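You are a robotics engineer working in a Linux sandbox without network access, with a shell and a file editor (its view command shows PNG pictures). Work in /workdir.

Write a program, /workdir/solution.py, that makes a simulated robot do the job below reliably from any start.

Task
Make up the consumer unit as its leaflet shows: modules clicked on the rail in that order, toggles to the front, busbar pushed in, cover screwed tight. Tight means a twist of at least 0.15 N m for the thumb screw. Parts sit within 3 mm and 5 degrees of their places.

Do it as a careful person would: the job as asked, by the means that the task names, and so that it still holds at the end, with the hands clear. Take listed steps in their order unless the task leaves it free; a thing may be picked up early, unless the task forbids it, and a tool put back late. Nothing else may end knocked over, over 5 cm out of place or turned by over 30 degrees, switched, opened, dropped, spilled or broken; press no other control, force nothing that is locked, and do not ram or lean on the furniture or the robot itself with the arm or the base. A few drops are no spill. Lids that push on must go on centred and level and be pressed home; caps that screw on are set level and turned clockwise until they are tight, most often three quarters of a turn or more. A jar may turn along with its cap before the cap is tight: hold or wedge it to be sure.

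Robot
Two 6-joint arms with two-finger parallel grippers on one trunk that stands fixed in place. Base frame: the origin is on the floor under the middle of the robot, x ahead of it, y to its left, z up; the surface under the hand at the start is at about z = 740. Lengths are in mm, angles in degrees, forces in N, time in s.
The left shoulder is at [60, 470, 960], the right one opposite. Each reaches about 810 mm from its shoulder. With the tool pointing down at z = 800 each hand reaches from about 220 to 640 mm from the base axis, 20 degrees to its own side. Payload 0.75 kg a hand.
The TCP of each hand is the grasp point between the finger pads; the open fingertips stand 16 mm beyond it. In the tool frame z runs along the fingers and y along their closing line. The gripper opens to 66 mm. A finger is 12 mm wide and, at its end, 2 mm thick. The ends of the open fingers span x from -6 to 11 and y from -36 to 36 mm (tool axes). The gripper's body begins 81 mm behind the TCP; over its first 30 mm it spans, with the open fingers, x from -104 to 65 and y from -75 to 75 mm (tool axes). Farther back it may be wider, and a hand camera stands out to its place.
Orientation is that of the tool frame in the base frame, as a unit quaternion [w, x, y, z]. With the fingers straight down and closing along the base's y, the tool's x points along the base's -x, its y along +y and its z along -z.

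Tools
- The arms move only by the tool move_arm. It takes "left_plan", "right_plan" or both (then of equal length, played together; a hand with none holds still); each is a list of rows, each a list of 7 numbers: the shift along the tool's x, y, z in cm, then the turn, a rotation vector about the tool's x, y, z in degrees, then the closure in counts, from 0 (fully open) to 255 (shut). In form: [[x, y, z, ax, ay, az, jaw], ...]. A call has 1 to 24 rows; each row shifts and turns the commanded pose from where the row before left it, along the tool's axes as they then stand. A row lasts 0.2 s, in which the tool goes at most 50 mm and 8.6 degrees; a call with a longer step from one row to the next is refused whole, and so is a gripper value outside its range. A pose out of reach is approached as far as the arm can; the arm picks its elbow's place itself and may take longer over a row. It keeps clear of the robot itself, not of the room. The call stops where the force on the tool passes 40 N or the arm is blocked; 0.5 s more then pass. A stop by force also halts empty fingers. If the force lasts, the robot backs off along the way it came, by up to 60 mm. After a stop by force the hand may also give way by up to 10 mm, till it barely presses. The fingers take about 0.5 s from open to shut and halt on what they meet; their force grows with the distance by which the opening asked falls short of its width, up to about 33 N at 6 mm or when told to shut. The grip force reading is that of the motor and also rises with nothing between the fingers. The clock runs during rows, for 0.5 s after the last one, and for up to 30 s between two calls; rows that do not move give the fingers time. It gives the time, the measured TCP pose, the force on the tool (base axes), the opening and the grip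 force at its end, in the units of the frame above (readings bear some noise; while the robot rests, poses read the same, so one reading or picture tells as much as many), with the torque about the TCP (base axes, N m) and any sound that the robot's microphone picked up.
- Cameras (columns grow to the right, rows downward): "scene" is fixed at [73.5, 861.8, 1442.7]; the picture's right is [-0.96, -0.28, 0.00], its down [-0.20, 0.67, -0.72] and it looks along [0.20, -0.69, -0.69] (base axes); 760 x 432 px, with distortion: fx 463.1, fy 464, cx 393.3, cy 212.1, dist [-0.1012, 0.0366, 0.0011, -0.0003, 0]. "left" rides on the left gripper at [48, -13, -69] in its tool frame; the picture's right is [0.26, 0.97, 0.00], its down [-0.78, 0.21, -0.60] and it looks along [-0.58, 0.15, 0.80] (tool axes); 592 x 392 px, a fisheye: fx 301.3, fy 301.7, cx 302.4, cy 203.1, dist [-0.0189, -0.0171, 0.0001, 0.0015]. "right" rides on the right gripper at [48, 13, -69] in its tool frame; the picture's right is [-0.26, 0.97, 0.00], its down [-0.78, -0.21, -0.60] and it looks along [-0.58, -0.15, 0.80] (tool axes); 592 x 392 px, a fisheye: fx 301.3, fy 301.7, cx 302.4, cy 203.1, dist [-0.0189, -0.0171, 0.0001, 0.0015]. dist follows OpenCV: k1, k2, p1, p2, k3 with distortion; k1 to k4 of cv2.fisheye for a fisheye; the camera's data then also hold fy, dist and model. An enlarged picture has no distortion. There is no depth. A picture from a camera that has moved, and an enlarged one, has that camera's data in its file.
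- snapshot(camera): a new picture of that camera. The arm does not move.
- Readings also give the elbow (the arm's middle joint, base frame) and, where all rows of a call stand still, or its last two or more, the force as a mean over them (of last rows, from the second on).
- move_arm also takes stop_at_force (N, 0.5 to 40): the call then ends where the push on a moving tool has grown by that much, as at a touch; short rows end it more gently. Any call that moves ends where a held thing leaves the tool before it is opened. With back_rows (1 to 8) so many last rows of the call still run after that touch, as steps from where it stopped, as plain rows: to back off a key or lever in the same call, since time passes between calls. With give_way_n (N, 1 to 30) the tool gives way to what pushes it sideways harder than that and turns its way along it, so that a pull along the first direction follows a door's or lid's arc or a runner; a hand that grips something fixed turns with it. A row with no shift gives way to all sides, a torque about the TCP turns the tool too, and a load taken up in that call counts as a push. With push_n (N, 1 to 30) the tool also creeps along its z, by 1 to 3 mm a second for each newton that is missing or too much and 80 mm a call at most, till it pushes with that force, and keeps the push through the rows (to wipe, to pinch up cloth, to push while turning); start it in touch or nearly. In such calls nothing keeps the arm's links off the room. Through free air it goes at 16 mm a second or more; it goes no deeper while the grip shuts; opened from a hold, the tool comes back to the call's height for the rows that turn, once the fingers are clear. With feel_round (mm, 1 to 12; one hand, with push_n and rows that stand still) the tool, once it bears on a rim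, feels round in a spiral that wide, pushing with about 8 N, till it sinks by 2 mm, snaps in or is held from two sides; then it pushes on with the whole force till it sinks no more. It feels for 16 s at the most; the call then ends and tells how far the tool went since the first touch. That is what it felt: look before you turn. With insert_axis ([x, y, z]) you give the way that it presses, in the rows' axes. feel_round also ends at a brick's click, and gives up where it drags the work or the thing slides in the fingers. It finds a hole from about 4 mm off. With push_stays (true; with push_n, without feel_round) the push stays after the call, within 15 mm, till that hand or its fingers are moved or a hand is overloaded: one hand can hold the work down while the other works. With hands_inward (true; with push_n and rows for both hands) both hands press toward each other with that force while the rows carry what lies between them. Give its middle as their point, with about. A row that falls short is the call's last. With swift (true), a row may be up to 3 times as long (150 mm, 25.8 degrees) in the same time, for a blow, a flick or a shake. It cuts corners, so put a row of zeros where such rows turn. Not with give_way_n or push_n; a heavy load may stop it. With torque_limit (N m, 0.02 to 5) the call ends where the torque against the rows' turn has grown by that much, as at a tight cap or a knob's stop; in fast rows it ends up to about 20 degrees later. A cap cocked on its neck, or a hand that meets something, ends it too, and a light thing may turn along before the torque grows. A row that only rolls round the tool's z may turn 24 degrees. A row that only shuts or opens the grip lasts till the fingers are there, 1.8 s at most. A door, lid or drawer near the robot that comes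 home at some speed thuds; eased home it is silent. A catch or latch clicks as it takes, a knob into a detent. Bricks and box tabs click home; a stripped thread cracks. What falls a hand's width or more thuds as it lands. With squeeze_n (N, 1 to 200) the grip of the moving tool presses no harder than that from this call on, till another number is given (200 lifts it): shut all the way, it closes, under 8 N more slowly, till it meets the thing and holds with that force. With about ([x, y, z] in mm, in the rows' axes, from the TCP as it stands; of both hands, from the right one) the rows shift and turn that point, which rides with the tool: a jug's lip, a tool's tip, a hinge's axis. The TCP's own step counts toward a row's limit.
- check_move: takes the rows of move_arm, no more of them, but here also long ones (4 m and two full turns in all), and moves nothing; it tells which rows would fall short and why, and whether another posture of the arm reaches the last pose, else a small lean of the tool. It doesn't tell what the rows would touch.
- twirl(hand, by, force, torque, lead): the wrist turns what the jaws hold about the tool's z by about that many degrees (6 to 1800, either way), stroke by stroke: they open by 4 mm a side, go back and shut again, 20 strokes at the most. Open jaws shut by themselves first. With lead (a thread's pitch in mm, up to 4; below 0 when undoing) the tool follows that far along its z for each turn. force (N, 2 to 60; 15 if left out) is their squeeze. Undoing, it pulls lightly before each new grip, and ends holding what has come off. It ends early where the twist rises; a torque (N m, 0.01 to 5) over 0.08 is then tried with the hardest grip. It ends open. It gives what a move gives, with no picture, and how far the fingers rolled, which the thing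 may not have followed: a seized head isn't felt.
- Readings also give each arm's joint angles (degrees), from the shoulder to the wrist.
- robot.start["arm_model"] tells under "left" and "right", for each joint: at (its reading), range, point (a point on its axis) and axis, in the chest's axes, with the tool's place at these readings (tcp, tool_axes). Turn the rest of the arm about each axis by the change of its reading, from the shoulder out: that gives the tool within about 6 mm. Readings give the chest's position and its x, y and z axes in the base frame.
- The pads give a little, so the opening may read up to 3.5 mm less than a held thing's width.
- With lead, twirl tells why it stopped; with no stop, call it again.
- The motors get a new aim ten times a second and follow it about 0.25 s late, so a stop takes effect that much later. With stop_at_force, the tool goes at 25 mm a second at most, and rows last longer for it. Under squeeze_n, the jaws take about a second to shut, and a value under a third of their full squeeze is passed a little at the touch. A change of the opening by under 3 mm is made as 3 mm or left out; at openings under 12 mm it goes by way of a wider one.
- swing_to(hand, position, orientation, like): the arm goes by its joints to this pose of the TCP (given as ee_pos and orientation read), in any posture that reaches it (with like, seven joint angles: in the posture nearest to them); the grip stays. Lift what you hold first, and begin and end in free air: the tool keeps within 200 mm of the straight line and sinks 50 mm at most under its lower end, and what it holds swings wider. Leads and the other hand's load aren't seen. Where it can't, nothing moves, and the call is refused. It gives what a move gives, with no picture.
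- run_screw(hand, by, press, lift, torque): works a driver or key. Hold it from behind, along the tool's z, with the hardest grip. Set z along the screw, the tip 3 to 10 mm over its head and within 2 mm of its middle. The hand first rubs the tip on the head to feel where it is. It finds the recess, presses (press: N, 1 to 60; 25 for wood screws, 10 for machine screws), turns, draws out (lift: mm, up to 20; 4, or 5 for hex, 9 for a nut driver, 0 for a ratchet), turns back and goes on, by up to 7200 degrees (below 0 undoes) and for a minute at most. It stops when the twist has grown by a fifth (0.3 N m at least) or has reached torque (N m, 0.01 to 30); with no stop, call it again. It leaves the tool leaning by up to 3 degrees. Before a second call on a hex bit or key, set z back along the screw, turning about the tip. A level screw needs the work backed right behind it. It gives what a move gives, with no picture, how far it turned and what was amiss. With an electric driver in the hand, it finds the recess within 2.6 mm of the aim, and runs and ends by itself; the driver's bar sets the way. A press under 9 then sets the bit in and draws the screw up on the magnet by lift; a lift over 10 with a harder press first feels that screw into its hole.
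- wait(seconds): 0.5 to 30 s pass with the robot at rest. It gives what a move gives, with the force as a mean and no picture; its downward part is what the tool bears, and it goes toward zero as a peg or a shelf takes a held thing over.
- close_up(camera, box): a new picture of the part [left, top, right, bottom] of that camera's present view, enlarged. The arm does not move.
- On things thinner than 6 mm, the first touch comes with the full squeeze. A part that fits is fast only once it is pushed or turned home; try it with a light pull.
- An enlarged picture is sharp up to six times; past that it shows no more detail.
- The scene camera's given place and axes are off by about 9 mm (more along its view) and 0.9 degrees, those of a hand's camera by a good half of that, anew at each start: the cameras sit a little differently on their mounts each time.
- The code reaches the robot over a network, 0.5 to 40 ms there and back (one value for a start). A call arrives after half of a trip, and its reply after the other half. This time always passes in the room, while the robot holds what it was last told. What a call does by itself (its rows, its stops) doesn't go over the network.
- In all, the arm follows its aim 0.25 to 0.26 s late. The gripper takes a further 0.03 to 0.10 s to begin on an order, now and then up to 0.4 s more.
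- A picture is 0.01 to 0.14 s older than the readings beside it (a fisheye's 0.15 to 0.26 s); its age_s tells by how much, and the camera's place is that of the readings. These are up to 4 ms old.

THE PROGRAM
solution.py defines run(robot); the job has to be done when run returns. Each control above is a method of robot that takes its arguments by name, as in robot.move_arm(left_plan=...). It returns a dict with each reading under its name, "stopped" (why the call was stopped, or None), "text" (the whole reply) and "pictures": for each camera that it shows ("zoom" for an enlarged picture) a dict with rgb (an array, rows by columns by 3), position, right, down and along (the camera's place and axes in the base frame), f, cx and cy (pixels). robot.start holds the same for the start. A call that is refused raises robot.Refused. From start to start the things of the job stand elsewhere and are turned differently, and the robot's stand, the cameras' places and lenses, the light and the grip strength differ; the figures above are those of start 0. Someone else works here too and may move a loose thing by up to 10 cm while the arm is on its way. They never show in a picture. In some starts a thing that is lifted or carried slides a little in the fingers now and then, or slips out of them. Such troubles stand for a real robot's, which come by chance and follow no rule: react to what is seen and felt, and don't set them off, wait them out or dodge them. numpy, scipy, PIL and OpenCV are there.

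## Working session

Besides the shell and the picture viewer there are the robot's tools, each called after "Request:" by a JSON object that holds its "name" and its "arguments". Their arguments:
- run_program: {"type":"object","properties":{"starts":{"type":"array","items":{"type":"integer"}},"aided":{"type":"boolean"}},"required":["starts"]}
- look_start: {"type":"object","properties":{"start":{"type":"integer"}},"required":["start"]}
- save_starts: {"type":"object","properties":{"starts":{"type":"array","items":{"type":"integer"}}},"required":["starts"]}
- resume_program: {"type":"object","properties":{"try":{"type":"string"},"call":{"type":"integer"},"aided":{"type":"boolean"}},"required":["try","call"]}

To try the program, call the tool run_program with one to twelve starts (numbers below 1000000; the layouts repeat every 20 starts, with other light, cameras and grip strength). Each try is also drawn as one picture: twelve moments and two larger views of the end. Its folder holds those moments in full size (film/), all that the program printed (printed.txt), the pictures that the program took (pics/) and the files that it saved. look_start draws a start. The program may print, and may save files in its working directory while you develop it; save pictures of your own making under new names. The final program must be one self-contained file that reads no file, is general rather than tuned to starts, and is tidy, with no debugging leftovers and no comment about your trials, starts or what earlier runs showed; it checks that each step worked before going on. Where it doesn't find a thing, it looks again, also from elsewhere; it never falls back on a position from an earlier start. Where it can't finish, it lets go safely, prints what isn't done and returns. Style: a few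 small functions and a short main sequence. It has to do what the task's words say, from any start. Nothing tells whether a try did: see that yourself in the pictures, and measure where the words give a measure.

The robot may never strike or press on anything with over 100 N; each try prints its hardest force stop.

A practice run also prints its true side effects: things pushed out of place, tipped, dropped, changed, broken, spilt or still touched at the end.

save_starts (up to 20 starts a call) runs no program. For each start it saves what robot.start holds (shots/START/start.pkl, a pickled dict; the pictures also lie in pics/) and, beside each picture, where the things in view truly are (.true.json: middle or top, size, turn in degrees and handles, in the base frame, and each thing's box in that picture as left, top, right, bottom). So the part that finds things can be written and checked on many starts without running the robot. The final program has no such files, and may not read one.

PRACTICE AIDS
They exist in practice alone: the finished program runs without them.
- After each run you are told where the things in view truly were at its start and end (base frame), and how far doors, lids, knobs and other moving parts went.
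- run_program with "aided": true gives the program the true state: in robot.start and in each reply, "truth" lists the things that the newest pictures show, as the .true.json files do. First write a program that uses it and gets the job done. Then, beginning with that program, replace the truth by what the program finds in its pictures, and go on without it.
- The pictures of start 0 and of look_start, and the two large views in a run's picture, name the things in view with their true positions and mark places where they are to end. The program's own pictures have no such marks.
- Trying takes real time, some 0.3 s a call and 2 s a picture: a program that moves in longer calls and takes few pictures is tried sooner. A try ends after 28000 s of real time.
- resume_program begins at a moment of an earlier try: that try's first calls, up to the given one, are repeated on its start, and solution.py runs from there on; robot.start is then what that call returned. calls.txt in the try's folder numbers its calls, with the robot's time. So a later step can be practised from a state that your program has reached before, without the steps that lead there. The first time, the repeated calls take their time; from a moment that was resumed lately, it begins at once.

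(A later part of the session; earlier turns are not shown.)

Request:
{"name": "run_program", "arguments": {"starts": [124,125,126,127,128,129,130,131,132,133,134,135]}}

```text
start 124: the program ran to its end; ended at 1363 s after 798 calls; force stops 0; side effects: none; picture: runs/047_start124/film.png
truly, at the start (base frame, mm): consumer unit middle [298.0, 173.0, 779.0], turned -88.0 degrees; comb busbar middle [447.0, 207.0, 756.0], turned -88.0 degrees; unit cover middle [300.0, 458.0, 778.0], turned -88.0 degrees; red main switch middle [409.0, -14.0, 785.0], turned -88.0 degrees; black trip switch middle [275.0, -68.0, 785.0], turned -88.0 degrees; blue breaker middle [412.0, -124.0, 785.0], turned -88.0 degrees; yellow breaker middle [415.0, -219.0, 785.0], turned -88.0 degrees; blue breaker middle [279.0, -178.0, 785.0], turned -88.0 degrees; green breaker middle [411.0, -74.0, 785.0], turned -88.0 degrees; yellow breaker middle [274.0, -8.0, 785.0], turned -88.0 degrees; green breaker middle [277.0, -128.0, 785.0], turned -88.0 degrees; blank module middle [414.0, -174.0, 781.0], turned -88.0 degrees; thumb screw middle [445.0, 102.0, 765.0], turned -88.0 degrees; thumb screw middle [447.0, 49.0, 765.0], turned -88.0 degrees; consumer unit leaflet middle [620.0, 227.0, 873.0], turned -86.0 degrees; consumer unit kit board middle [328.0, 173.0, 751.0], turned -88.0 degrees
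truly, at the end (base frame, mm): consumer unit middle [297.0, 177.0, 779.0], turned -90.0 degrees; comb busbar middle [269.0, 159.0, 786.0], turned -90.0 degrees; unit cover middle [298.0, 175.0, 800.0], turned -90.0 degrees; red main switch middle [312.0, 258.0, 799.0], turned -90.0 degrees; black trip switch middle [312.0, 222.0, 799.0], turned -90.0 degrees; blue breaker middle [312.0, 195.0, 799.0], turned -89.0 degrees; yellow breaker middle [312.0, 177.0, 799.0], turned -90.0 degrees; blue breaker middle [312.0, 159.0, 799.0], turned -90.0 degrees; green breaker middle [313.0, 141.0, 799.0], turned -90.0 degrees; yellow breaker middle [313.0, 123.0, 799.0], turned -90.0 degrees; green breaker middle [313.0, 105.0, 799.0], turned -89.0 degrees; blank module middle [313.0, 87.0, 795.0], turned -90.0 degrees; thumb screw middle [225.0, 261.0, 814.0], turned -128.0 degrees; thumb screw middle [226.0, 91.0, 814.0], turned 154.0 degrees; consumer unit kit board middle [329.0, 174.0, 751.0], turned -88.0 degrees; consumer unit leaflet middle [620.0, 227.0, 873.0], turned -86.0 degrees
truly, parts that move: brown mailer right inner wall turns from 90 (shut) to 0 (open) degrees: 0 at the start, 0 to 0 on the way, 0 at the end

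start 125: the program ran to its end; ended at 1384 s after 826 calls; force stops 0; side effects: none; picture: runs/047_start125/film.png
truly, at the start (base frame, mm): consumer unit middle [347.0, 166.0, 779.0], turned -89.0 degrees; comb busbar middle [497.0, 197.0, 756.0], turned -89.0 degrees; unit cover middle [354.0, 451.0, 778.0], turned -89.0 degrees; red main switch middle [455.0, -23.0, 785.0], turned -89.0 degrees; black trip switch middle [320.0, -75.0, 785.0], turned -89.0 degrees; blue breaker middle [456.0, -133.0, 785.0], turned -89.0 degrees; yellow breaker middle [457.0, -228.0, 785.0], turned -89.0 degrees; blue breaker middle [322.0, -185.0, 785.0], turned -89.0 degrees; green breaker middle [455.0, -83.0, 785.0], turned -89.0 degrees; yellow breaker middle [319.0, -15.0, 785.0], turned -89.0 degrees; green breaker middle [321.0, -135.0, 785.0], turned -89.0 degrees; blank module middle [457.0, -183.0, 781.0], turned -89.0 degrees; thumb screw middle [493.0, 92.0, 765.0], turned -89.0 degrees; consumer unit kit board middle [377.0, 166.0, 751.0], turned -89.0 degrees; consumer unit leaflet middle [696.0, 204.0, 873.0], turned -79.0 degrees
truly, at the end (base frame, mm): consumer unit middle [347.0, 168.0, 779.0], turned -90.0 degrees; comb busbar middle [319.0, 149.0, 786.0], turned -90.0 degrees; unit cover middle [346.0, 167.0, 800.0], turned -90.0 degrees; red main switch middle [362.0, 249.0, 799.0], turned -90.0 degrees; black trip switch middle [362.0, 213.0, 799.0], turned -90.0 degrees; blue breaker middle [362.0, 186.0, 799.0], turned -90.0 degrees; yellow breaker middle [362.0, 168.0, 799.0], turned -90.0 degrees; blue breaker middle [362.0, 150.0, 799.0], turned -90.0 degrees; green breaker middle [362.0, 132.0, 799.0], turned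 -90.0 degrees; yellow breaker middle [362.0, 114.0, 799.0], turned -90.0 degrees; green breaker middle [362.0, 96.0, 799.0], turned -90.0 degrees; blank module middle [362.0, 78.0, 795.0], turned -90.0 degrees; thumb screw middle [275.0, 82.0, 814.0], turned -143.0 degrees; consumer unit kit board middle [378.0, 166.0, 751.0], turned -89.0 degrees
truly, parts that move: brown mailer right inner wall turns from 90 (shut) to 0 (open) degrees: 0 at the start, 0 to 0 on the way, 0 at the end; brown mailer right wall top turns from 90 (shut) to 0 (open) degrees: 0 at the start, 0 to 0 on the way, 0 at the end
Trouble: the left arm was stopped: stopped in row 5 (left hand): the held thing left the tool; the commanded pose is now the measured one.
Trouble: the left arm was stopped: stopped in row 5 (left hand): the held thing left the tool; the commanded pose is now the measured one.

start 126: the program ran to its end; ended at 1553 s after 910 calls; force stops 1, the hardest at 40 N; side effects: none; picture: runs/047_start126/film.png
truly, at the start (base frame, mm): consumer unit middle [298.0, 120.0, 779.0], turned -90.0 degrees; comb busbar middle [448.0, 150.0, 756.0], turned -90.0 degrees; unit cover middle [308.0, 405.0, 778.0], turned -90.0 degrees; red main switch middle [317.0, -286.0, 767.0], turned -65.0 degrees; black trip switch middle [268.0, -120.0, 785.0], turned -90.0 degrees; blue breaker middle [403.0, -180.0, 785.0], turned -90.0 degrees; yellow breaker middle [403.0, -275.0, 785.0], turned -90.0 degrees; blue breaker middle [268.0, -230.0, 785.0], turned -90.0 degrees; green breaker middle [403.0, -130.0, 785.0], turned -90.0 degrees; yellow breaker middle [268.0, -60.0, 785.0], turned -90.0 degrees; green breaker middle [268.0, -180.0, 785.0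], turned -90.0 degrees; blank module middle [403.0, -230.0, 781.0], turned -90.0 degrees; thumb screw middle [443.0, 45.0, 765.0], turned -90.0 degrees; thumb screw middle [443.0, -8.0, 765.0], turned -90.0 degrees; consumer unit kit board middle [328.0, 120.0, 751.0], turned -90.0 degrees; consumer unit leaflet middle [640.0, 36.0, 873.0], turned -84.0 degrees
truly, at the end (base frame, mm): consumer unit middle [298.0, 123.0, 779.0], turned -91.0 degrees; comb busbar middle [269.0, 104.0, 786.0], turned -91.0 degrees; unit cover middle [299.0, 121.0, 800.0], turned -91.0 degrees; red main switch middle [315.0, 204.0, 799.0], turned -91.0 degrees; black trip switch middle [314.0, 168.0, 799.0], turned -91.0 degrees; blue breaker middle [313.0, 141.0, 799.0], turned -91.0 degrees; yellow breaker middle [313.0, 123.0, 799.0], turned -91.0 degrees; blue breaker middle [313.0, 105.0, 799.0], turned -91.0 degrees; green breaker middle [312.0, 87.0, 799.0], turned -91.0 degrees; yellow breaker middle [312.0, 69.0, 799.0], turned -91.0 degrees; green breaker middle [311.0, 51.0, 799.0], turned -91.0 degrees; blank module middle [311.0, 33.0, 795.0], turned -91.0 degrees; thumb screw middle [224.0, 39.0, 814.0], turned -149.0 degrees; thumb screw middle [228.0, 209.0, 814.0], turned -139.0 degrees; consumer unit kit board middle [329.0, 120.0, 751.0], turned -90.0 degrees; consumer unit leaflet middle [640.0, 36.0, 873.0], turned -84.0 degrees
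truly, parts that move: brown mailer right inner wall turns from 90 (shut) to 0 (open) degrees: 0 at the start, 0 to 0 on the way, 0 at the end
Trouble: a place is out of the left arm's reach.
Trouble: the screw did not go into its post.
Trouble: the left arm was stopped: stopped in row 2 (left hand): the force on the tool passed its limit at 40 N (the readings are from after the stop); the commanded pose is now the measured one.

start 127: the program ran to its end; ended at 1458 s after 870 calls; force stops 0; side effects: none; picture: runs/047_start127/film.png
truly, at the start (base frame, mm): consumer unit middle [349.0, 153.0, 779.0], turned -88.0 degrees; comb busbar middle [498.0, 187.0, 756.0], turned -88.0 degrees; unit cover middle [351.0, 438.0, 778.0], turned -88.0 degrees; red main switch middle [459.0, -34.0, 785.0], turned -88.0 degrees; black trip switch middle [384.0, -261.0, 767.0], turned -78.0 degrees; blue breaker middle [463.0, -144.0, 785.0], turned -88.0 degrees; yellow breaker middle [465.0, -239.0, 785.0], turned -88.0 degrees; blue breaker middle [329.0, -198.0, 785.0], turned -88.0 degrees; green breaker middle [461.0, -94.0, 785.0], turned -88.0 degrees; yellow breaker middle [324.0, -28.0, 785.0], turned -88.0 degrees; green breaker middle [328.0, -148.0, 785.0], turned -88.0 degrees; blank module middle [464.0, -194.0, 781.0], turned -88.0 degrees; thumb screw middle [496.0, 82.0, 765.0], turned -88.0 degrees; thumb screw middle [498.0, 29.0, 765.0], turned -88.0 degrees; consumer unit kit board middle [379.0, 154.0, 751.0], turned -88.0 degrees; consumer unit leaflet middle [689.0, 56.0, 873.0], turned -94.0 degrees
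truly, at the end (base frame, mm): consumer unit middle [349.0, 155.0, 779.0], turned -89.0 degrees; comb busbar middle [322.0, 136.0, 786.0], turned -89.0 degrees; unit cover middle [351.0, 154.0, 800.0], turned -88.0 degrees; red main switch middle [362.0, 236.0, 799.0], turned -89.0 degrees; black trip switch middle [363.0, 200.0, 799.0], turned -88.0 degrees; blue breaker middle [364.0, 173.0, 799.0], turned -89.0 degrees; yellow breaker middle [364.0, 155.0, 799.0], turned -89.0 degrees; blue breaker middle [365.0, 137.0, 799.0], turned -89.0 degrees; green breaker middle [365.0, 119.0, 799.0], turned -88.0 degrees; yellow breaker middle [365.0, 101.0, 799.0], turned -89.0 degrees; green breaker middle [366.0, 83.0, 799.0], turned -89.0 degrees; blank module middle [367.0, 65.0, 795.0], turned -89.0 degrees; thumb screw middle [275.0, 238.0, 814.0], turned -147.0 degrees; thumb screw middle [279.0, 68.0, 814.0], turned -125.0 degrees; consumer unit kit board middle [379.0, 154.0, 751.0], turned -88.0 degrees; consumer unit leaflet middle [689.0, 56.0, 873.0], turned -94.0 degrees
truly, parts that move: brown mailer right inner wall turns from 90 (shut) to 0 (open) degrees: 0 at the start, 0 to 0 on the way, 0 at the end

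start 128: the program ran to its end; ended at 1156 s after 679 calls; force stops 0; side effects: none; picture: runs/047_start128/film.png
truly, at the start (base frame, mm): consumer unit middle [345.0, 295.0, 779.0], turned -90.0 degrees; comb busbar middle [495.0, 326.0, 756.0], turned -90.0 degrees; unit cover middle [355.0, 580.0, 778.0], turned -90.0 degrees; red main switch middle [451.0, 106.0, 785.0], turned -90.0 degrees; black trip switch middle [316.0, 55.0, 785.0], turned -90.0 degrees; blue breaker middle [451.0, -4.0, 785.0], turned -90.0 degrees; yellow breaker middle [451.0, -99.0, 785.0], turned -90.0 degrees; blue breaker middle [316.0, -55.0, 785.0], turned -90.0 degrees; green breaker middle [451.0, 46.0, 785.0], turned -90.0 degrees; yellow breaker middle [316.0, 115.0, 785.0], turned -90.0 degrees; green breaker middle [316.0, -5.0, 785.0], turned -90.0 degrees; blank module middle [451.0, -54.0, 781.0], turned -90.0 degrees; thumb screw middle [490.0, 221.0, 765.0], turned -90.0 degrees; thumb screw middle [490.0, 168.0, 765.0], turned -90.0 degrees; consumer unit kit board middle [375.0, 295.0, 751.0], turned -90.0 degrees; consumer unit leaflet middle [679.0, 277.0, 873.0], turned -82.0 degrees
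truly, at the end (base frame, mm): consumer unit middle [345.0, 298.0, 779.0], turned -90.0 degrees; comb busbar middle [316.0, 279.0, 786.0], turned -91.0 degrees; unit cover middle [346.0, 296.0, 800.0], turned -90.0 degrees; red main switch middle [360.0, 379.0, 799.0], turned -90.0 degrees; black trip switch middle [360.0, 343.0, 799.0], turned -90.0 degrees; blue breaker middle [360.0, 316.0, 799.0], turned -90.0 degrees; yellow breaker middle [360.0, 298.0, 799.0], turned -90.0 degrees; blue breaker middle [360.0, 280.0, 799.0], turned -90.0 degrees; green breaker middle [359.0, 262.0, 799.0], turned -90.0 degrees; yellow breaker middle [359.0, 244.0, 799.0], turned -90.0 degrees; green breaker middle [359.0, 226.0, 799.0], turned -90.0 degrees; blank module middle [359.0, 208.0, 795.0], turned -90.0 degrees; thumb screw middle [273.0, 384.0, 814.0], turned -121.0 degrees; thumb screw middle [272.0, 214.0, 814.0], turned -137.0 degrees; consumer unit kit board middle [376.0, 296.0, 751.0], turned -90.0 degrees

start 129: the program ran to its end; ended at 992 s after 542 calls; force stops 0; side effects: none; picture: runs/047_start129/film.png
truly, at the start (base frame, mm): consumer unit middle [398.0, 268.0, 779.0], turned -92.0 degrees; comb busbar middle [529.0, 301.0, 756.0], turned -83.0 degrees; unit cover middle [419.0, 553.0, 778.0], turned -92.0 degrees; red main switch middle [569.0, -60.0, 766.0], turned -2.0 degrees; black trip switch middle [513.0, 73.0, 785.0], turned -92.0 degrees; blue breaker middle [491.0, -36.0, 785.0], turned -92.0 degrees; yellow breaker middle [487.0, -131.0, 785.0], turned -92.0 degrees; blue breaker middle [354.0, -80.0, 785.0], turned -92.0 degrees; green breaker middle [493.0, 14.0, 785.0], turned -92.0 degrees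; yellow breaker middle [361.0, 89.0, 785.0], turned -92.0 degrees; green breaker middle [356.0, -30.0, 785.0], turned -92.0 degrees; blank module middle [489.0, -86.0, 781.0], turned -92.0 degrees; thumb screw middle [540.0, 188.0, 765.0], turned -92.0 degrees; thumb screw middle [538.0, 135.0, 765.0], turned -92.0 degrees; consumer unit kit board middle [428.0, 267.0, 751.0], turned -92.0 degrees; consumer unit leaflet middle [742.0, 269.0, 873.0], turned -90.0 degrees
truly, at the end (base frame, mm): consumer unit middle [398.0, 269.0, 779.0], turned -92.0 degrees; comb busbar middle [515.0, 295.0, 756.0], turned -85.0 degrees; unit cover middle [419.0, 553.0, 778.0], turned -92.0 degrees; red main switch middle [416.0, 350.0, 799.0], turned -92.0 degrees; black trip switch middle [415.0, 314.0, 799.0], turned -92.0 degrees; blue breaker middle [412.0, 251.0, 799.0], turned -92.0 degrees; yellow breaker middle [413.0, 269.0, 799.0], turned -92.0 degrees; blue breaker middle [414.0, 287.0, 799.0], turned -92.0 degrees; green breaker middle [412.0, 233.0, 799.0], turned -92.0 degrees; yellow breaker middle [411.0, 215.0, 799.0], turned -92.0 degrees; green breaker middle [410.0, 197.0, 799.0], turned -92.0 degrees; blank module middle [409.0, 179.0, 795.0], turned -92.0 degrees; thumb screw middle [540.0, 188.0, 765.0], turned -92.0 degrees; thumb screw middle [538.0, 135.0, 765.0], turned -92.0 degrees; consumer unit kit board middle [428.0, 267.0, 751.0], turned -92.0 degrees
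Trouble: the left arm was stopped: stopped in row 6 (left hand): the held thing left the tool; the commanded pose is now the measured one.
Trouble: the left arm was stopped: stopped in row 5 (left hand): the held thing left the tool; the commanded pose is now the measured one.
Trouble: no way to grip the busbar part was found.
Trouble: no way to grip the busbar part was found.
Trouble: no way to grip the busbar part was found.
Trouble: no way to grip the busbar part was found.
Trouble: no way to grip the busbar part was found.
Trouble: no way to grip the busbar part was found.
Trouble: no way to grip the busbar part was found.
Trouble: no way to grip the busbar part was found.
Not done: push the busbar in; put the cover on; start the right screw; start the left screw; tighten the left screw; tighten the right screw.

start 130: the program ran to its end; ended at 1356 s after 793 calls; force stops 0; side effects: none; picture: runs/047_start130/film.png
truly, at the start (base frame, mm): consumer unit middle [334.0, 139.0, 779.0], turned -90.0 degrees; comb busbar middle [484.0, 194.0, 756.0], turned -68.0 degrees; unit cover middle [346.0, 424.0, 778.0], turned -90.0 degrees; red main switch middle [438.0, -52.0, 785.0], turned -90.0 degrees; black trip switch middle [286.0, -273.0, 767.0], turned -102.0 degrees; blue breaker middle [438.0, -162.0, 785.0], turned -90.0 degrees; yellow breaker middle [437.0, -257.0, 785.0], turned -90.0 degrees; blue breaker middle [303.0, -211.0, 785.0], turned -90.0 degrees; green breaker middle [438.0, -112.0, 785.0], turned -90.0 degrees; yellow breaker middle [303.0, -41.0, 785.0], turned -90.0 degrees; green breaker middle [303.0, -161.0, 785.0], turned -90.0 degrees; blank module middle [438.0, -212.0, 781.0], turned -90.0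 degrees; thumb screw middle [479.0, 63.0, 765.0], turned -90.0 degrees; thumb screw middle [479.0, 10.0, 765.0], turned -90.0 degrees; consumer unit kit board middle [364.0, 139.0, 751.0], turned -90.0 degrees; consumer unit leaflet middle [655.0, 140.0, 873.0], turned -92.0 degrees
truly, at the end (base frame, mm): consumer unit middle [334.0, 140.0, 779.0], turned -91.0 degrees; comb busbar middle [306.0, 123.0, 786.0], turned -91.0 degrees; unit cover middle [333.0, 139.0, 800.0], turned -91.0 degrees; red main switch middle [350.0, 221.0, 799.0], turned -90.0 degrees; black trip switch middle [349.0, 185.0, 799.0], turned -90.0 degrees; blue breaker middle [349.0, 158.0, 799.0], turned -91.0 degrees; yellow breaker middle [349.0, 140.0, 799.0], turned -90.0 degrees; blue breaker middle [349.0, 122.0, 799.0], turned -91.0 degrees; green breaker middle [349.0, 104.0, 799.0], turned -91.0 degrees; yellow breaker middle [349.0, 86.0, 799.0], turned -90.0 degrees; green breaker middle [348.0, 68.0, 799.0], turned -91.0 degrees; blank module middle [348.0, 50.0, 795.0], turned -91.0 degrees; thumb screw middle [263.0, 226.0, 814.0], turned 121.0 degrees; thumb screw middle [261.0, 56.0, 814.0], turned -142.0 degrees; consumer unit kit board middle [365.0, 139.0, 751.0], turned -90.0 degrees; consumer unit leaflet middle [655.0, 140.0, 873.0], turned -92.0 degrees
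truly, parts that move: brown mailer right inner wall turns from 90 (shut) to 0 (open) degrees: 0 at the start, 0 to 0 on the way, 0 at the end

start 131: the program ran to its end; ended at 1298 s after 772 calls; force stops 0; side effects: none; picture: runs/047_start131/film.png
truly, at the start (base frame, mm): consumer unit middle [304.0, 169.0, 779.0], turned -90.0 degrees; comb busbar middle [441.0, 221.0, 756.0], turned 88.0 degrees; unit cover middle [347.0, 469.0, 778.0], turned -90.0 degrees; red main switch middle [408.0, -21.0, 785.0], turned -90.0 degrees; black trip switch middle [272.0, -70.0, 785.0], turned -90.0 degrees; blue breaker middle [407.0, -131.0, 785.0], turned -90.0 degrees; yellow breaker middle [407.0, -226.0, 785.0], turned -90.0 degrees; blue breaker middle [272.0, -180.0, 785.0], turned -90.0 degrees; green breaker middle [407.0, -81.0, 785.0], turned -90.0 degrees; yellow breaker middle [273.0, -10.0, 785.0], turned -90.0 degrees; green breaker middle [272.0, -130.0, 785.0], turned -90.0 degrees; blank module middle [407.0, -181.0, 781.0], turned -90.0 degrees; thumb screw middle [448.0, 94.0, 765.0], turned -90.0 degrees; thumb screw middle [448.0, 41.0, 765.0], turned -90.0 degrees; consumer unit kit board middle [334.0, 169.0, 751.0], turned -90.0 degrees
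truly, at the end (base frame, mm): consumer unit middle [302.0, 177.0, 779.0], turned -93.0 degrees; comb busbar middle [273.0, 159.0, 786.0], turned -93.0 degrees; unit cover middle [304.0, 177.0, 800.0], turned -93.0 degrees; red main switch middle [321.0, 257.0, 799.0], turned -93.0 degrees; black trip switch middle [320.0, 221.0, 799.0], turned -93.0 degrees; blue breaker middle [318.0, 194.0, 799.0], turned -93.0 degrees; yellow breaker middle [317.0, 176.0, 799.0], turned -93.0 degrees; blue breaker middle [316.0, 158.0, 799.0], turned -93.0 degrees; green breaker middle [315.0, 140.0, 799.0], turned -93.0 degrees; yellow breaker middle [314.0, 122.0, 799.0], turned -93.0 degrees; green breaker middle [314.0, 104.0, 799.0], turned -93.0 degrees; blank module middle [313.0, 86.0, 795.0], turned -93.0 degrees; thumb screw middle [235.0, 265.0, 814.0], turned -126.0 degrees; thumb screw middle [226.0, 96.0, 814.0], turned 165.0 degrees; consumer unit kit board middle [335.0, 169.0, 751.0], turned -90.0 degrees; consumer unit leaflet middle [623.0, 286.0, 873.0], turned -91.0 degrees
truly, parts that move: brown mailer right inner wall turns from 90 (shut) to 0 (open) degrees: 0 at the start, 0 to 0 on the way, 0 at the end

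start 132: the program ran to its end; ended at 1251 s after 748 calls; force stops 0; side effects: none; picture: runs/047_start132/film.png
truly, at the start (base frame, mm): consumer unit middle [339.0, 244.0, 779.0], turned -90.0 degrees; comb busbar middle [489.0, 273.0, 756.0], turned -90.0 degrees; unit cover middle [351.0, 529.0, 778.0], turned -90.0 degrees; red main switch middle [443.0, 53.0, 785.0], turned -90.0 degrees; black trip switch middle [308.0, 4.0, 785.0], turned -90.0 degrees; blue breaker middle [443.0, -57.0, 785.0], turned -90.0 degrees; yellow breaker middle [442.0, -152.0, 785.0], turned -90.0 degrees; blue breaker middle [308.0, -106.0, 785.0], turned -90.0 degrees; green breaker middle [443.0, -7.0, 785.0], turned -90.0 degrees; yellow breaker middle [308.0, 64.0, 785.0], turned -90.0 degrees; green breaker middle [308.0, -56.0, 785.0], turned -90.0 degrees; blank module middle [443.0, -107.0, 781.0], turned -90.0 degrees; thumb screw middle [484.0, 168.0, 765.0], turned -90.0 degrees; thumb screw middle [484.0, 115.0, 765.0], turned -90.0 degrees; consumer unit leaflet middle [657.0, 330.0, 873.0], turned -86.0 degrees; consumer unit kit board middle [369.0, 244.0, 751.0], turned -90.0 degrees
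truly, at the end (base frame, mm): consumer unit middle [339.0, 246.0, 779.0], turned -91.0 degrees; comb busbar middle [310.0, 229.0, 786.0], turned -91.0 degrees; unit cover middle [338.0, 246.0, 800.0], turned -91.0 degrees; red main switch middle [355.0, 327.0, 799.0], turned -91.0 degrees; black trip switch middle [354.0, 291.0, 799.0], turned -90.0 degrees; blue breaker middle [354.0, 264.0, 799.0], turned -91.0 degrees; yellow breaker middle [354.0, 246.0, 799.0], turned -91.0 degrees; blue breaker middle [354.0, 228.0, 799.0], turned -91.0 degrees; green breaker middle [353.0, 210.0, 799.0], turned -91.0 degrees; yellow breaker middle [353.0, 192.0, 799.0], turned -91.0 degrees; green breaker middle [353.0, 174.0, 799.0], turned -91.0 degrees; blank module middle [353.0, 156.0, 795.0], turned -91.0 degrees; thumb screw middle [268.0, 332.0, 814.0], turned -137.0 degrees; thumb screw middle [266.0, 162.0, 814.0], turned 176.0 degrees; consumer unit kit board middle [369.0, 244.0, 751.0], turned -90.0 degrees
truly, parts that move: brown mailer right inner wall turns from 90 (shut) to 0 (open) degrees: 0 at the start, 0 to 0 on the way, 0 at the end

start 133: the program ran to its end; ended at 1246 s after 748 calls; force stops 0; side effects: none; picture: runs/047_start133/film.png
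truly, at the start (base frame, mm): consumer unit middle [303.0, 269.0, 779.0], turned -92.0 degrees; comb busbar middle [454.0, 294.0, 756.0], turned -92.0 degrees; unit cover middle [353.0, 550.0, 778.0], turned 76.0 degrees; red main switch middle [297.0, -160.0, 765.0], turned -92.0 degrees; black trip switch middle [266.0, 30.0, 785.0], turned -92.0 degrees; blue breaker middle [399.0, -35.0, 785.0], turned -92.0 degrees; yellow breaker middle [396.0, -130.0, 785.0], turned -92.0 degrees; blue breaker middle [262.0, -80.0, 785.0], turned -92.0 degrees; green breaker middle [400.0, 15.0, 785.0], turned -92.0 degrees; yellow breaker middle [267.0, 90.0, 785.0], turned -92.0 degrees; green breaker middle [264.0, -30.0, 785.0], turned -92.0 degrees; blank module middle [397.0, -85.0, 781.0], turned -92.0 degrees; thumb screw middle [446.0, 189.0, 765.0], turned -92.0 degrees; thumb screw middle [444.0, 136.0, 765.0], turned -92.0 degrees; consumer unit kit board middle [333.0, 268.0, 751.0], turned -92.0 degrees; consumer unit leaflet middle [628.0, 268.0, 873.0], turned -93.0 degrees
truly, at the end (base frame, mm): consumer unit middle [302.0, 274.0, 779.0], turned -93.0 degrees; comb busbar middle [273.0, 256.0, 786.0], turned -93.0 degrees; unit cover middle [302.0, 276.0, 800.0], turned -93.0 degrees; red main switch middle [321.0, 354.0, 799.0], turned -93.0 degrees; black trip switch middle [319.0, 318.0, 799.0], turned -93.0 degrees; blue breaker middle [318.0, 291.0, 799.0], turned -93.0 degrees; yellow breaker middle [317.0, 273.0, 799.0], turned -93.0 degrees; blue breaker middle [316.0, 255.0, 799.0], turned -93.0 degrees; green breaker middle [315.0, 237.0, 799.0], turned -93.0 degrees; yellow breaker middle [314.0, 219.0, 799.0], turned -93.0 degrees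; green breaker middle [313.0, 201.0, 799.0], turned -93.0 degrees; blank module middle [312.0, 183.0, 795.0], turned -93.0 degrees; thumb screw middle [235.0, 362.0, 814.0], turned -124.0 degrees; thumb screw middle [226.0, 193.0, 814.0], turned -145.0 degrees; consumer unit kit board middle [333.0, 268.0, 751.0], turned -92.0 degrees; consumer unit leaflet middle [628.0, 268.0, 873.0], turned -93.0 degrees
truly, parts that move: brown mailer right inner wall turns from 90 (shut) to 0 (open) degrees: 0 at the start, 0 to 0 on the way, 0 at the end

start 134: the program ran to its end; ended at 1309 s after 746 calls; force stops 1, the hardest at 40 N; side effects: none; picture: runs/047_start134/film.png
truly, at the start (base frame, mm): consumer unit middle [356.0, 165.0, 779.0], turned -89.0 degrees; comb busbar middle [505.0, 199.0, 756.0], turned -89.0 degrees; unit cover middle [360.0, 451.0, 778.0], turned -89.0 degrees; red main switch middle [465.0, -22.0, 785.0], turned -89.0 degrees; black trip switch middle [331.0, -75.0, 785.0], turned -89.0 degrees; blue breaker middle [467.0, -132.0, 785.0], turned -89.0 degrees; yellow breaker middle [469.0, -227.0, 785.0], turned -89.0 degrees; blue breaker middle [333.0, -185.0, 785.0], turned -89.0 degrees; green breaker middle [466.0, -82.0, 785.0], turned -89.0 degrees; yellow breaker middle [330.0, -15.0, 785.0], turned -89.0 degrees; green breaker middle [332.0, -135.0, 785.0], turned -89.0 degrees; blank module middle [468.0, -182.0, 781.0], turned -89.0 degrees; thumb screw middle [502.0, 94.0, 765.0], turned -89.0 degrees; thumb screw middle [504.0, 9.0, 760.0], turned 170.0 degrees; consumer unit kit board middle [386.0, 166.0, 751.0], turned -89.0 degrees; consumer unit leaflet middle [700.0, 81.0, 873.0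], turned -91.0 degrees
truly, at the end (base frame, mm): consumer unit middle [356.0, 166.0, 779.0], turned -89.0 degrees; comb busbar middle [329.0, 148.0, 786.0], turned -89.0 degrees; unit cover middle [358.0, 165.0, 800.0], turned -89.0 degrees; red main switch middle [370.0, 248.0, 799.0], turned -89.0 degrees; black trip switch middle [371.0, 212.0, 799.0], turned -89.0 degrees; blue breaker middle [371.0, 185.0, 799.0], turned -89.0 degrees; yellow breaker middle [371.0, 167.0, 799.0], turned -89.0 degrees; green breaker middle [372.0, 131.0, 799.0], turned -89.0 degrees; yellow breaker middle [373.0, 113.0, 799.0], turned -89.0 degrees; green breaker middle [373.0, 95.0, 799.0], turned -89.0 degrees; blank module middle [373.0, 77.0, 795.0], turned -89.0 degrees; thumb screw middle [286.0, 80.0, 819.0], turned -152.0 degrees; thumb screw middle [398.0, -78.0, 761.0], turned 92.0 degrees; consumer unit kit board middle [386.0, 166.0, 751.0], turned -89.0 degrees; consumer unit leaflet middle [700.0, 81.0, 873.0], turned -91.0 degrees
truly, parts that move: brown mailer right inner wall turns from 90 (shut) to 0 (open) degrees: 0 at the start, 0 to 0 on the way, 0 at the end
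Trouble: the left arm was stopped: stopped in row 6 (left hand): the held thing left the tool; the commanded pose is now the measured one.
Trouble: the left arm was stopped: stopped in row 1 (left hand): the force on the tool passed its limit at 40 N (the readings are from after the stop); the commanded pose is now the measured one.
Trouble: the screw part is not where it was.
Trouble: no way to grip the screw part was found.
Trouble: no way to grip the screw part was found.
Trouble: no way to grip the screw part was found.
Trouble: no way to grip the screw part was found.
Trouble: no way to grip the screw part was found.
Trouble: no way to grip the screw part was found.
Trouble: a place is out of the left arm's reach.
Not done: start the left screw; tighten the left screw; tighten the right screw.

start 135: the program ran to its end; ended at 979 s after 619 calls; force stops 0; side effects: none; picture: runs/047_start135/film.png
truly, at the start (base frame, mm): consumer unit middle [300.0, 360.0, 779.0], turned -90.0 degrees; comb busbar middle [450.0, 391.0, 756.0], turned -90.0 degrees; unit cover middle [308.0, 645.0, 778.0], turned -90.0 degrees; red main switch middle [406.0, 171.0, 785.0], turned -90.0 degrees; black trip switch middle [272.0, 120.0, 785.0], turned -90.0 degrees; blue breaker middle [407.0, 61.0, 785.0], turned -90.0 degrees; yellow breaker middle [408.0, -34.0, 785.0], turned -90.0 degrees; blue breaker middle [272.0, 10.0, 785.0], turned -90.0 degrees; green breaker middle [407.0, 111.0, 785.0], turned -90.0 degrees; yellow breaker middle [271.0, 180.0, 785.0], turned -90.0 degrees; green breaker middle [272.0, 60.0, 785.0], turned -90.0 degrees; blank module middle [407.0, 11.0, 781.0], turned -90.0 degrees; thumb screw middle [445.0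, 286.0, 765.0], turned -90.0 degrees; thumb screw middle [446.0, 233.0, 765.0], turned -90.0 degrees; consumer unit kit board middle [330.0, 360.0, 751.0], turned -90.0 degrees; consumer unit leaflet middle [625.0, 239.0, 873.0], turned -86.0 degrees
truly, at the end (base frame, mm): consumer unit middle [298.0, 362.0, 779.0], turned -90.0 degrees; comb busbar middle [270.0, 343.0, 786.0], turned -90.0 degrees; unit cover middle [300.0, 362.0, 800.0], turned -90.0 degrees; red main switch middle [313.0, 443.0, 799.0], turned -89.0 degrees; black trip switch middle [313.0, 407.0, 799.0], turned -89.0 degrees; blue breaker middle [313.0, 380.0, 799.0], turned -89.0 degrees; yellow breaker middle [313.0, 362.0, 799.0], turned -90.0 degrees; blue breaker middle [314.0, 344.0, 799.0], turned -90.0 degrees; green breaker middle [314.0, 326.0, 799.0], turned -89.0 degrees; yellow breaker middle [314.0, 308.0, 799.0], turned -89.0 degrees; green breaker middle [314.0, 290.0, 799.0], turned -90.0 degrees; blank module middle [314.0, 272.0, 795.0], turned -90.0 degrees; thumb screw middle [226.0, 446.0, 814.0], turned -110.0 degrees; thumb screw middle [227.0, 276.0, 814.0], turned -139.0 degrees; consumer unit leaflet middle [625.0, 239.0, 873.0], turned -86.0 degrees; consumer unit kit board middle [330.0, 361.0, 751.0], turned -90.0 degrees
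truly, parts that move: brown mailer right inner wall turns from 90 (shut) to 0 (open) degrees: 0 at the start, 0 to 0 on the way, 0 at the end
```

```bash
cd /workdir; wc -l src/*.py solution.py; ls runs | tail -20; cat runs/047_start129/printed.txt; cat runs/047_start134/printed.txt
```

```text
   274 src/arm.py
   258 src/bench.py
    65 src/calib.py
    74 src/dbg.py
   288 src/detect.py
    73 src/exp.py
    80 src/geo.py
   483 src/job.py
   226 src/parts.py
   108 src/plan.py
   194 src/vis.py
  1941 solution.py
  4064 total
046_start206
046_start209
046_start212
046_start214
046_start215
046_start216
046_start218
046_start219
047_start124
047_start125
047_start126
047_start127
047_start128
047_start129
047_start130
047_start131
047_start132
047_start133
047_start134
047_start135
Trouble: the left arm was stopped: stopped in row 6 (left hand): the held thing left the tool; the commanded pose is now the measured one.
Trouble: the left arm was stopped: stopped in row 5 (left hand): the held thing left the tool; the commanded pose is now the measured one.
Trouble: no way to grip the busbar part was found.
Trouble: no way to grip the busbar part was found.
Trouble: no way to grip the busbar part was found.
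Trouble: no way to grip the busbar part was found.
Trouble: no way to grip the busbar part was found.
Trouble: no way to grip the busbar part was found.
Trouble: no way to grip the busbar part was found.
Trouble: no way to grip the busbar part was found.
Not done: push the busbar in; put the cover on; start the right screw; start the left screw; tighten the left screw; tighten the right screw.
Trouble: the left arm was stopped: stopped in row 6 (left hand): the held thing left the tool; the commanded pose is now the measured one.
Trouble: the left arm was stopped: stopped in row 1 (left hand): the force on the tool passed its limit at 40 N (the readings are from after the stop); the commanded pose is now the measured one.
Trouble: the screw part is not where it was.
Trouble: no way to grip the screw part was found.
Trouble: no way to grip the screw part was found.
Trouble: no way to grip the screw part was found.
Trouble: no way to grip the screw part was found.
Trouble: no way to grip the screw part was found.
Trouble: no way to grip the screw part was found.
Trouble: a place is out of the left arm's reach.
Not done: start the left screw; tighten the left screw; tighten the right screw.
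```

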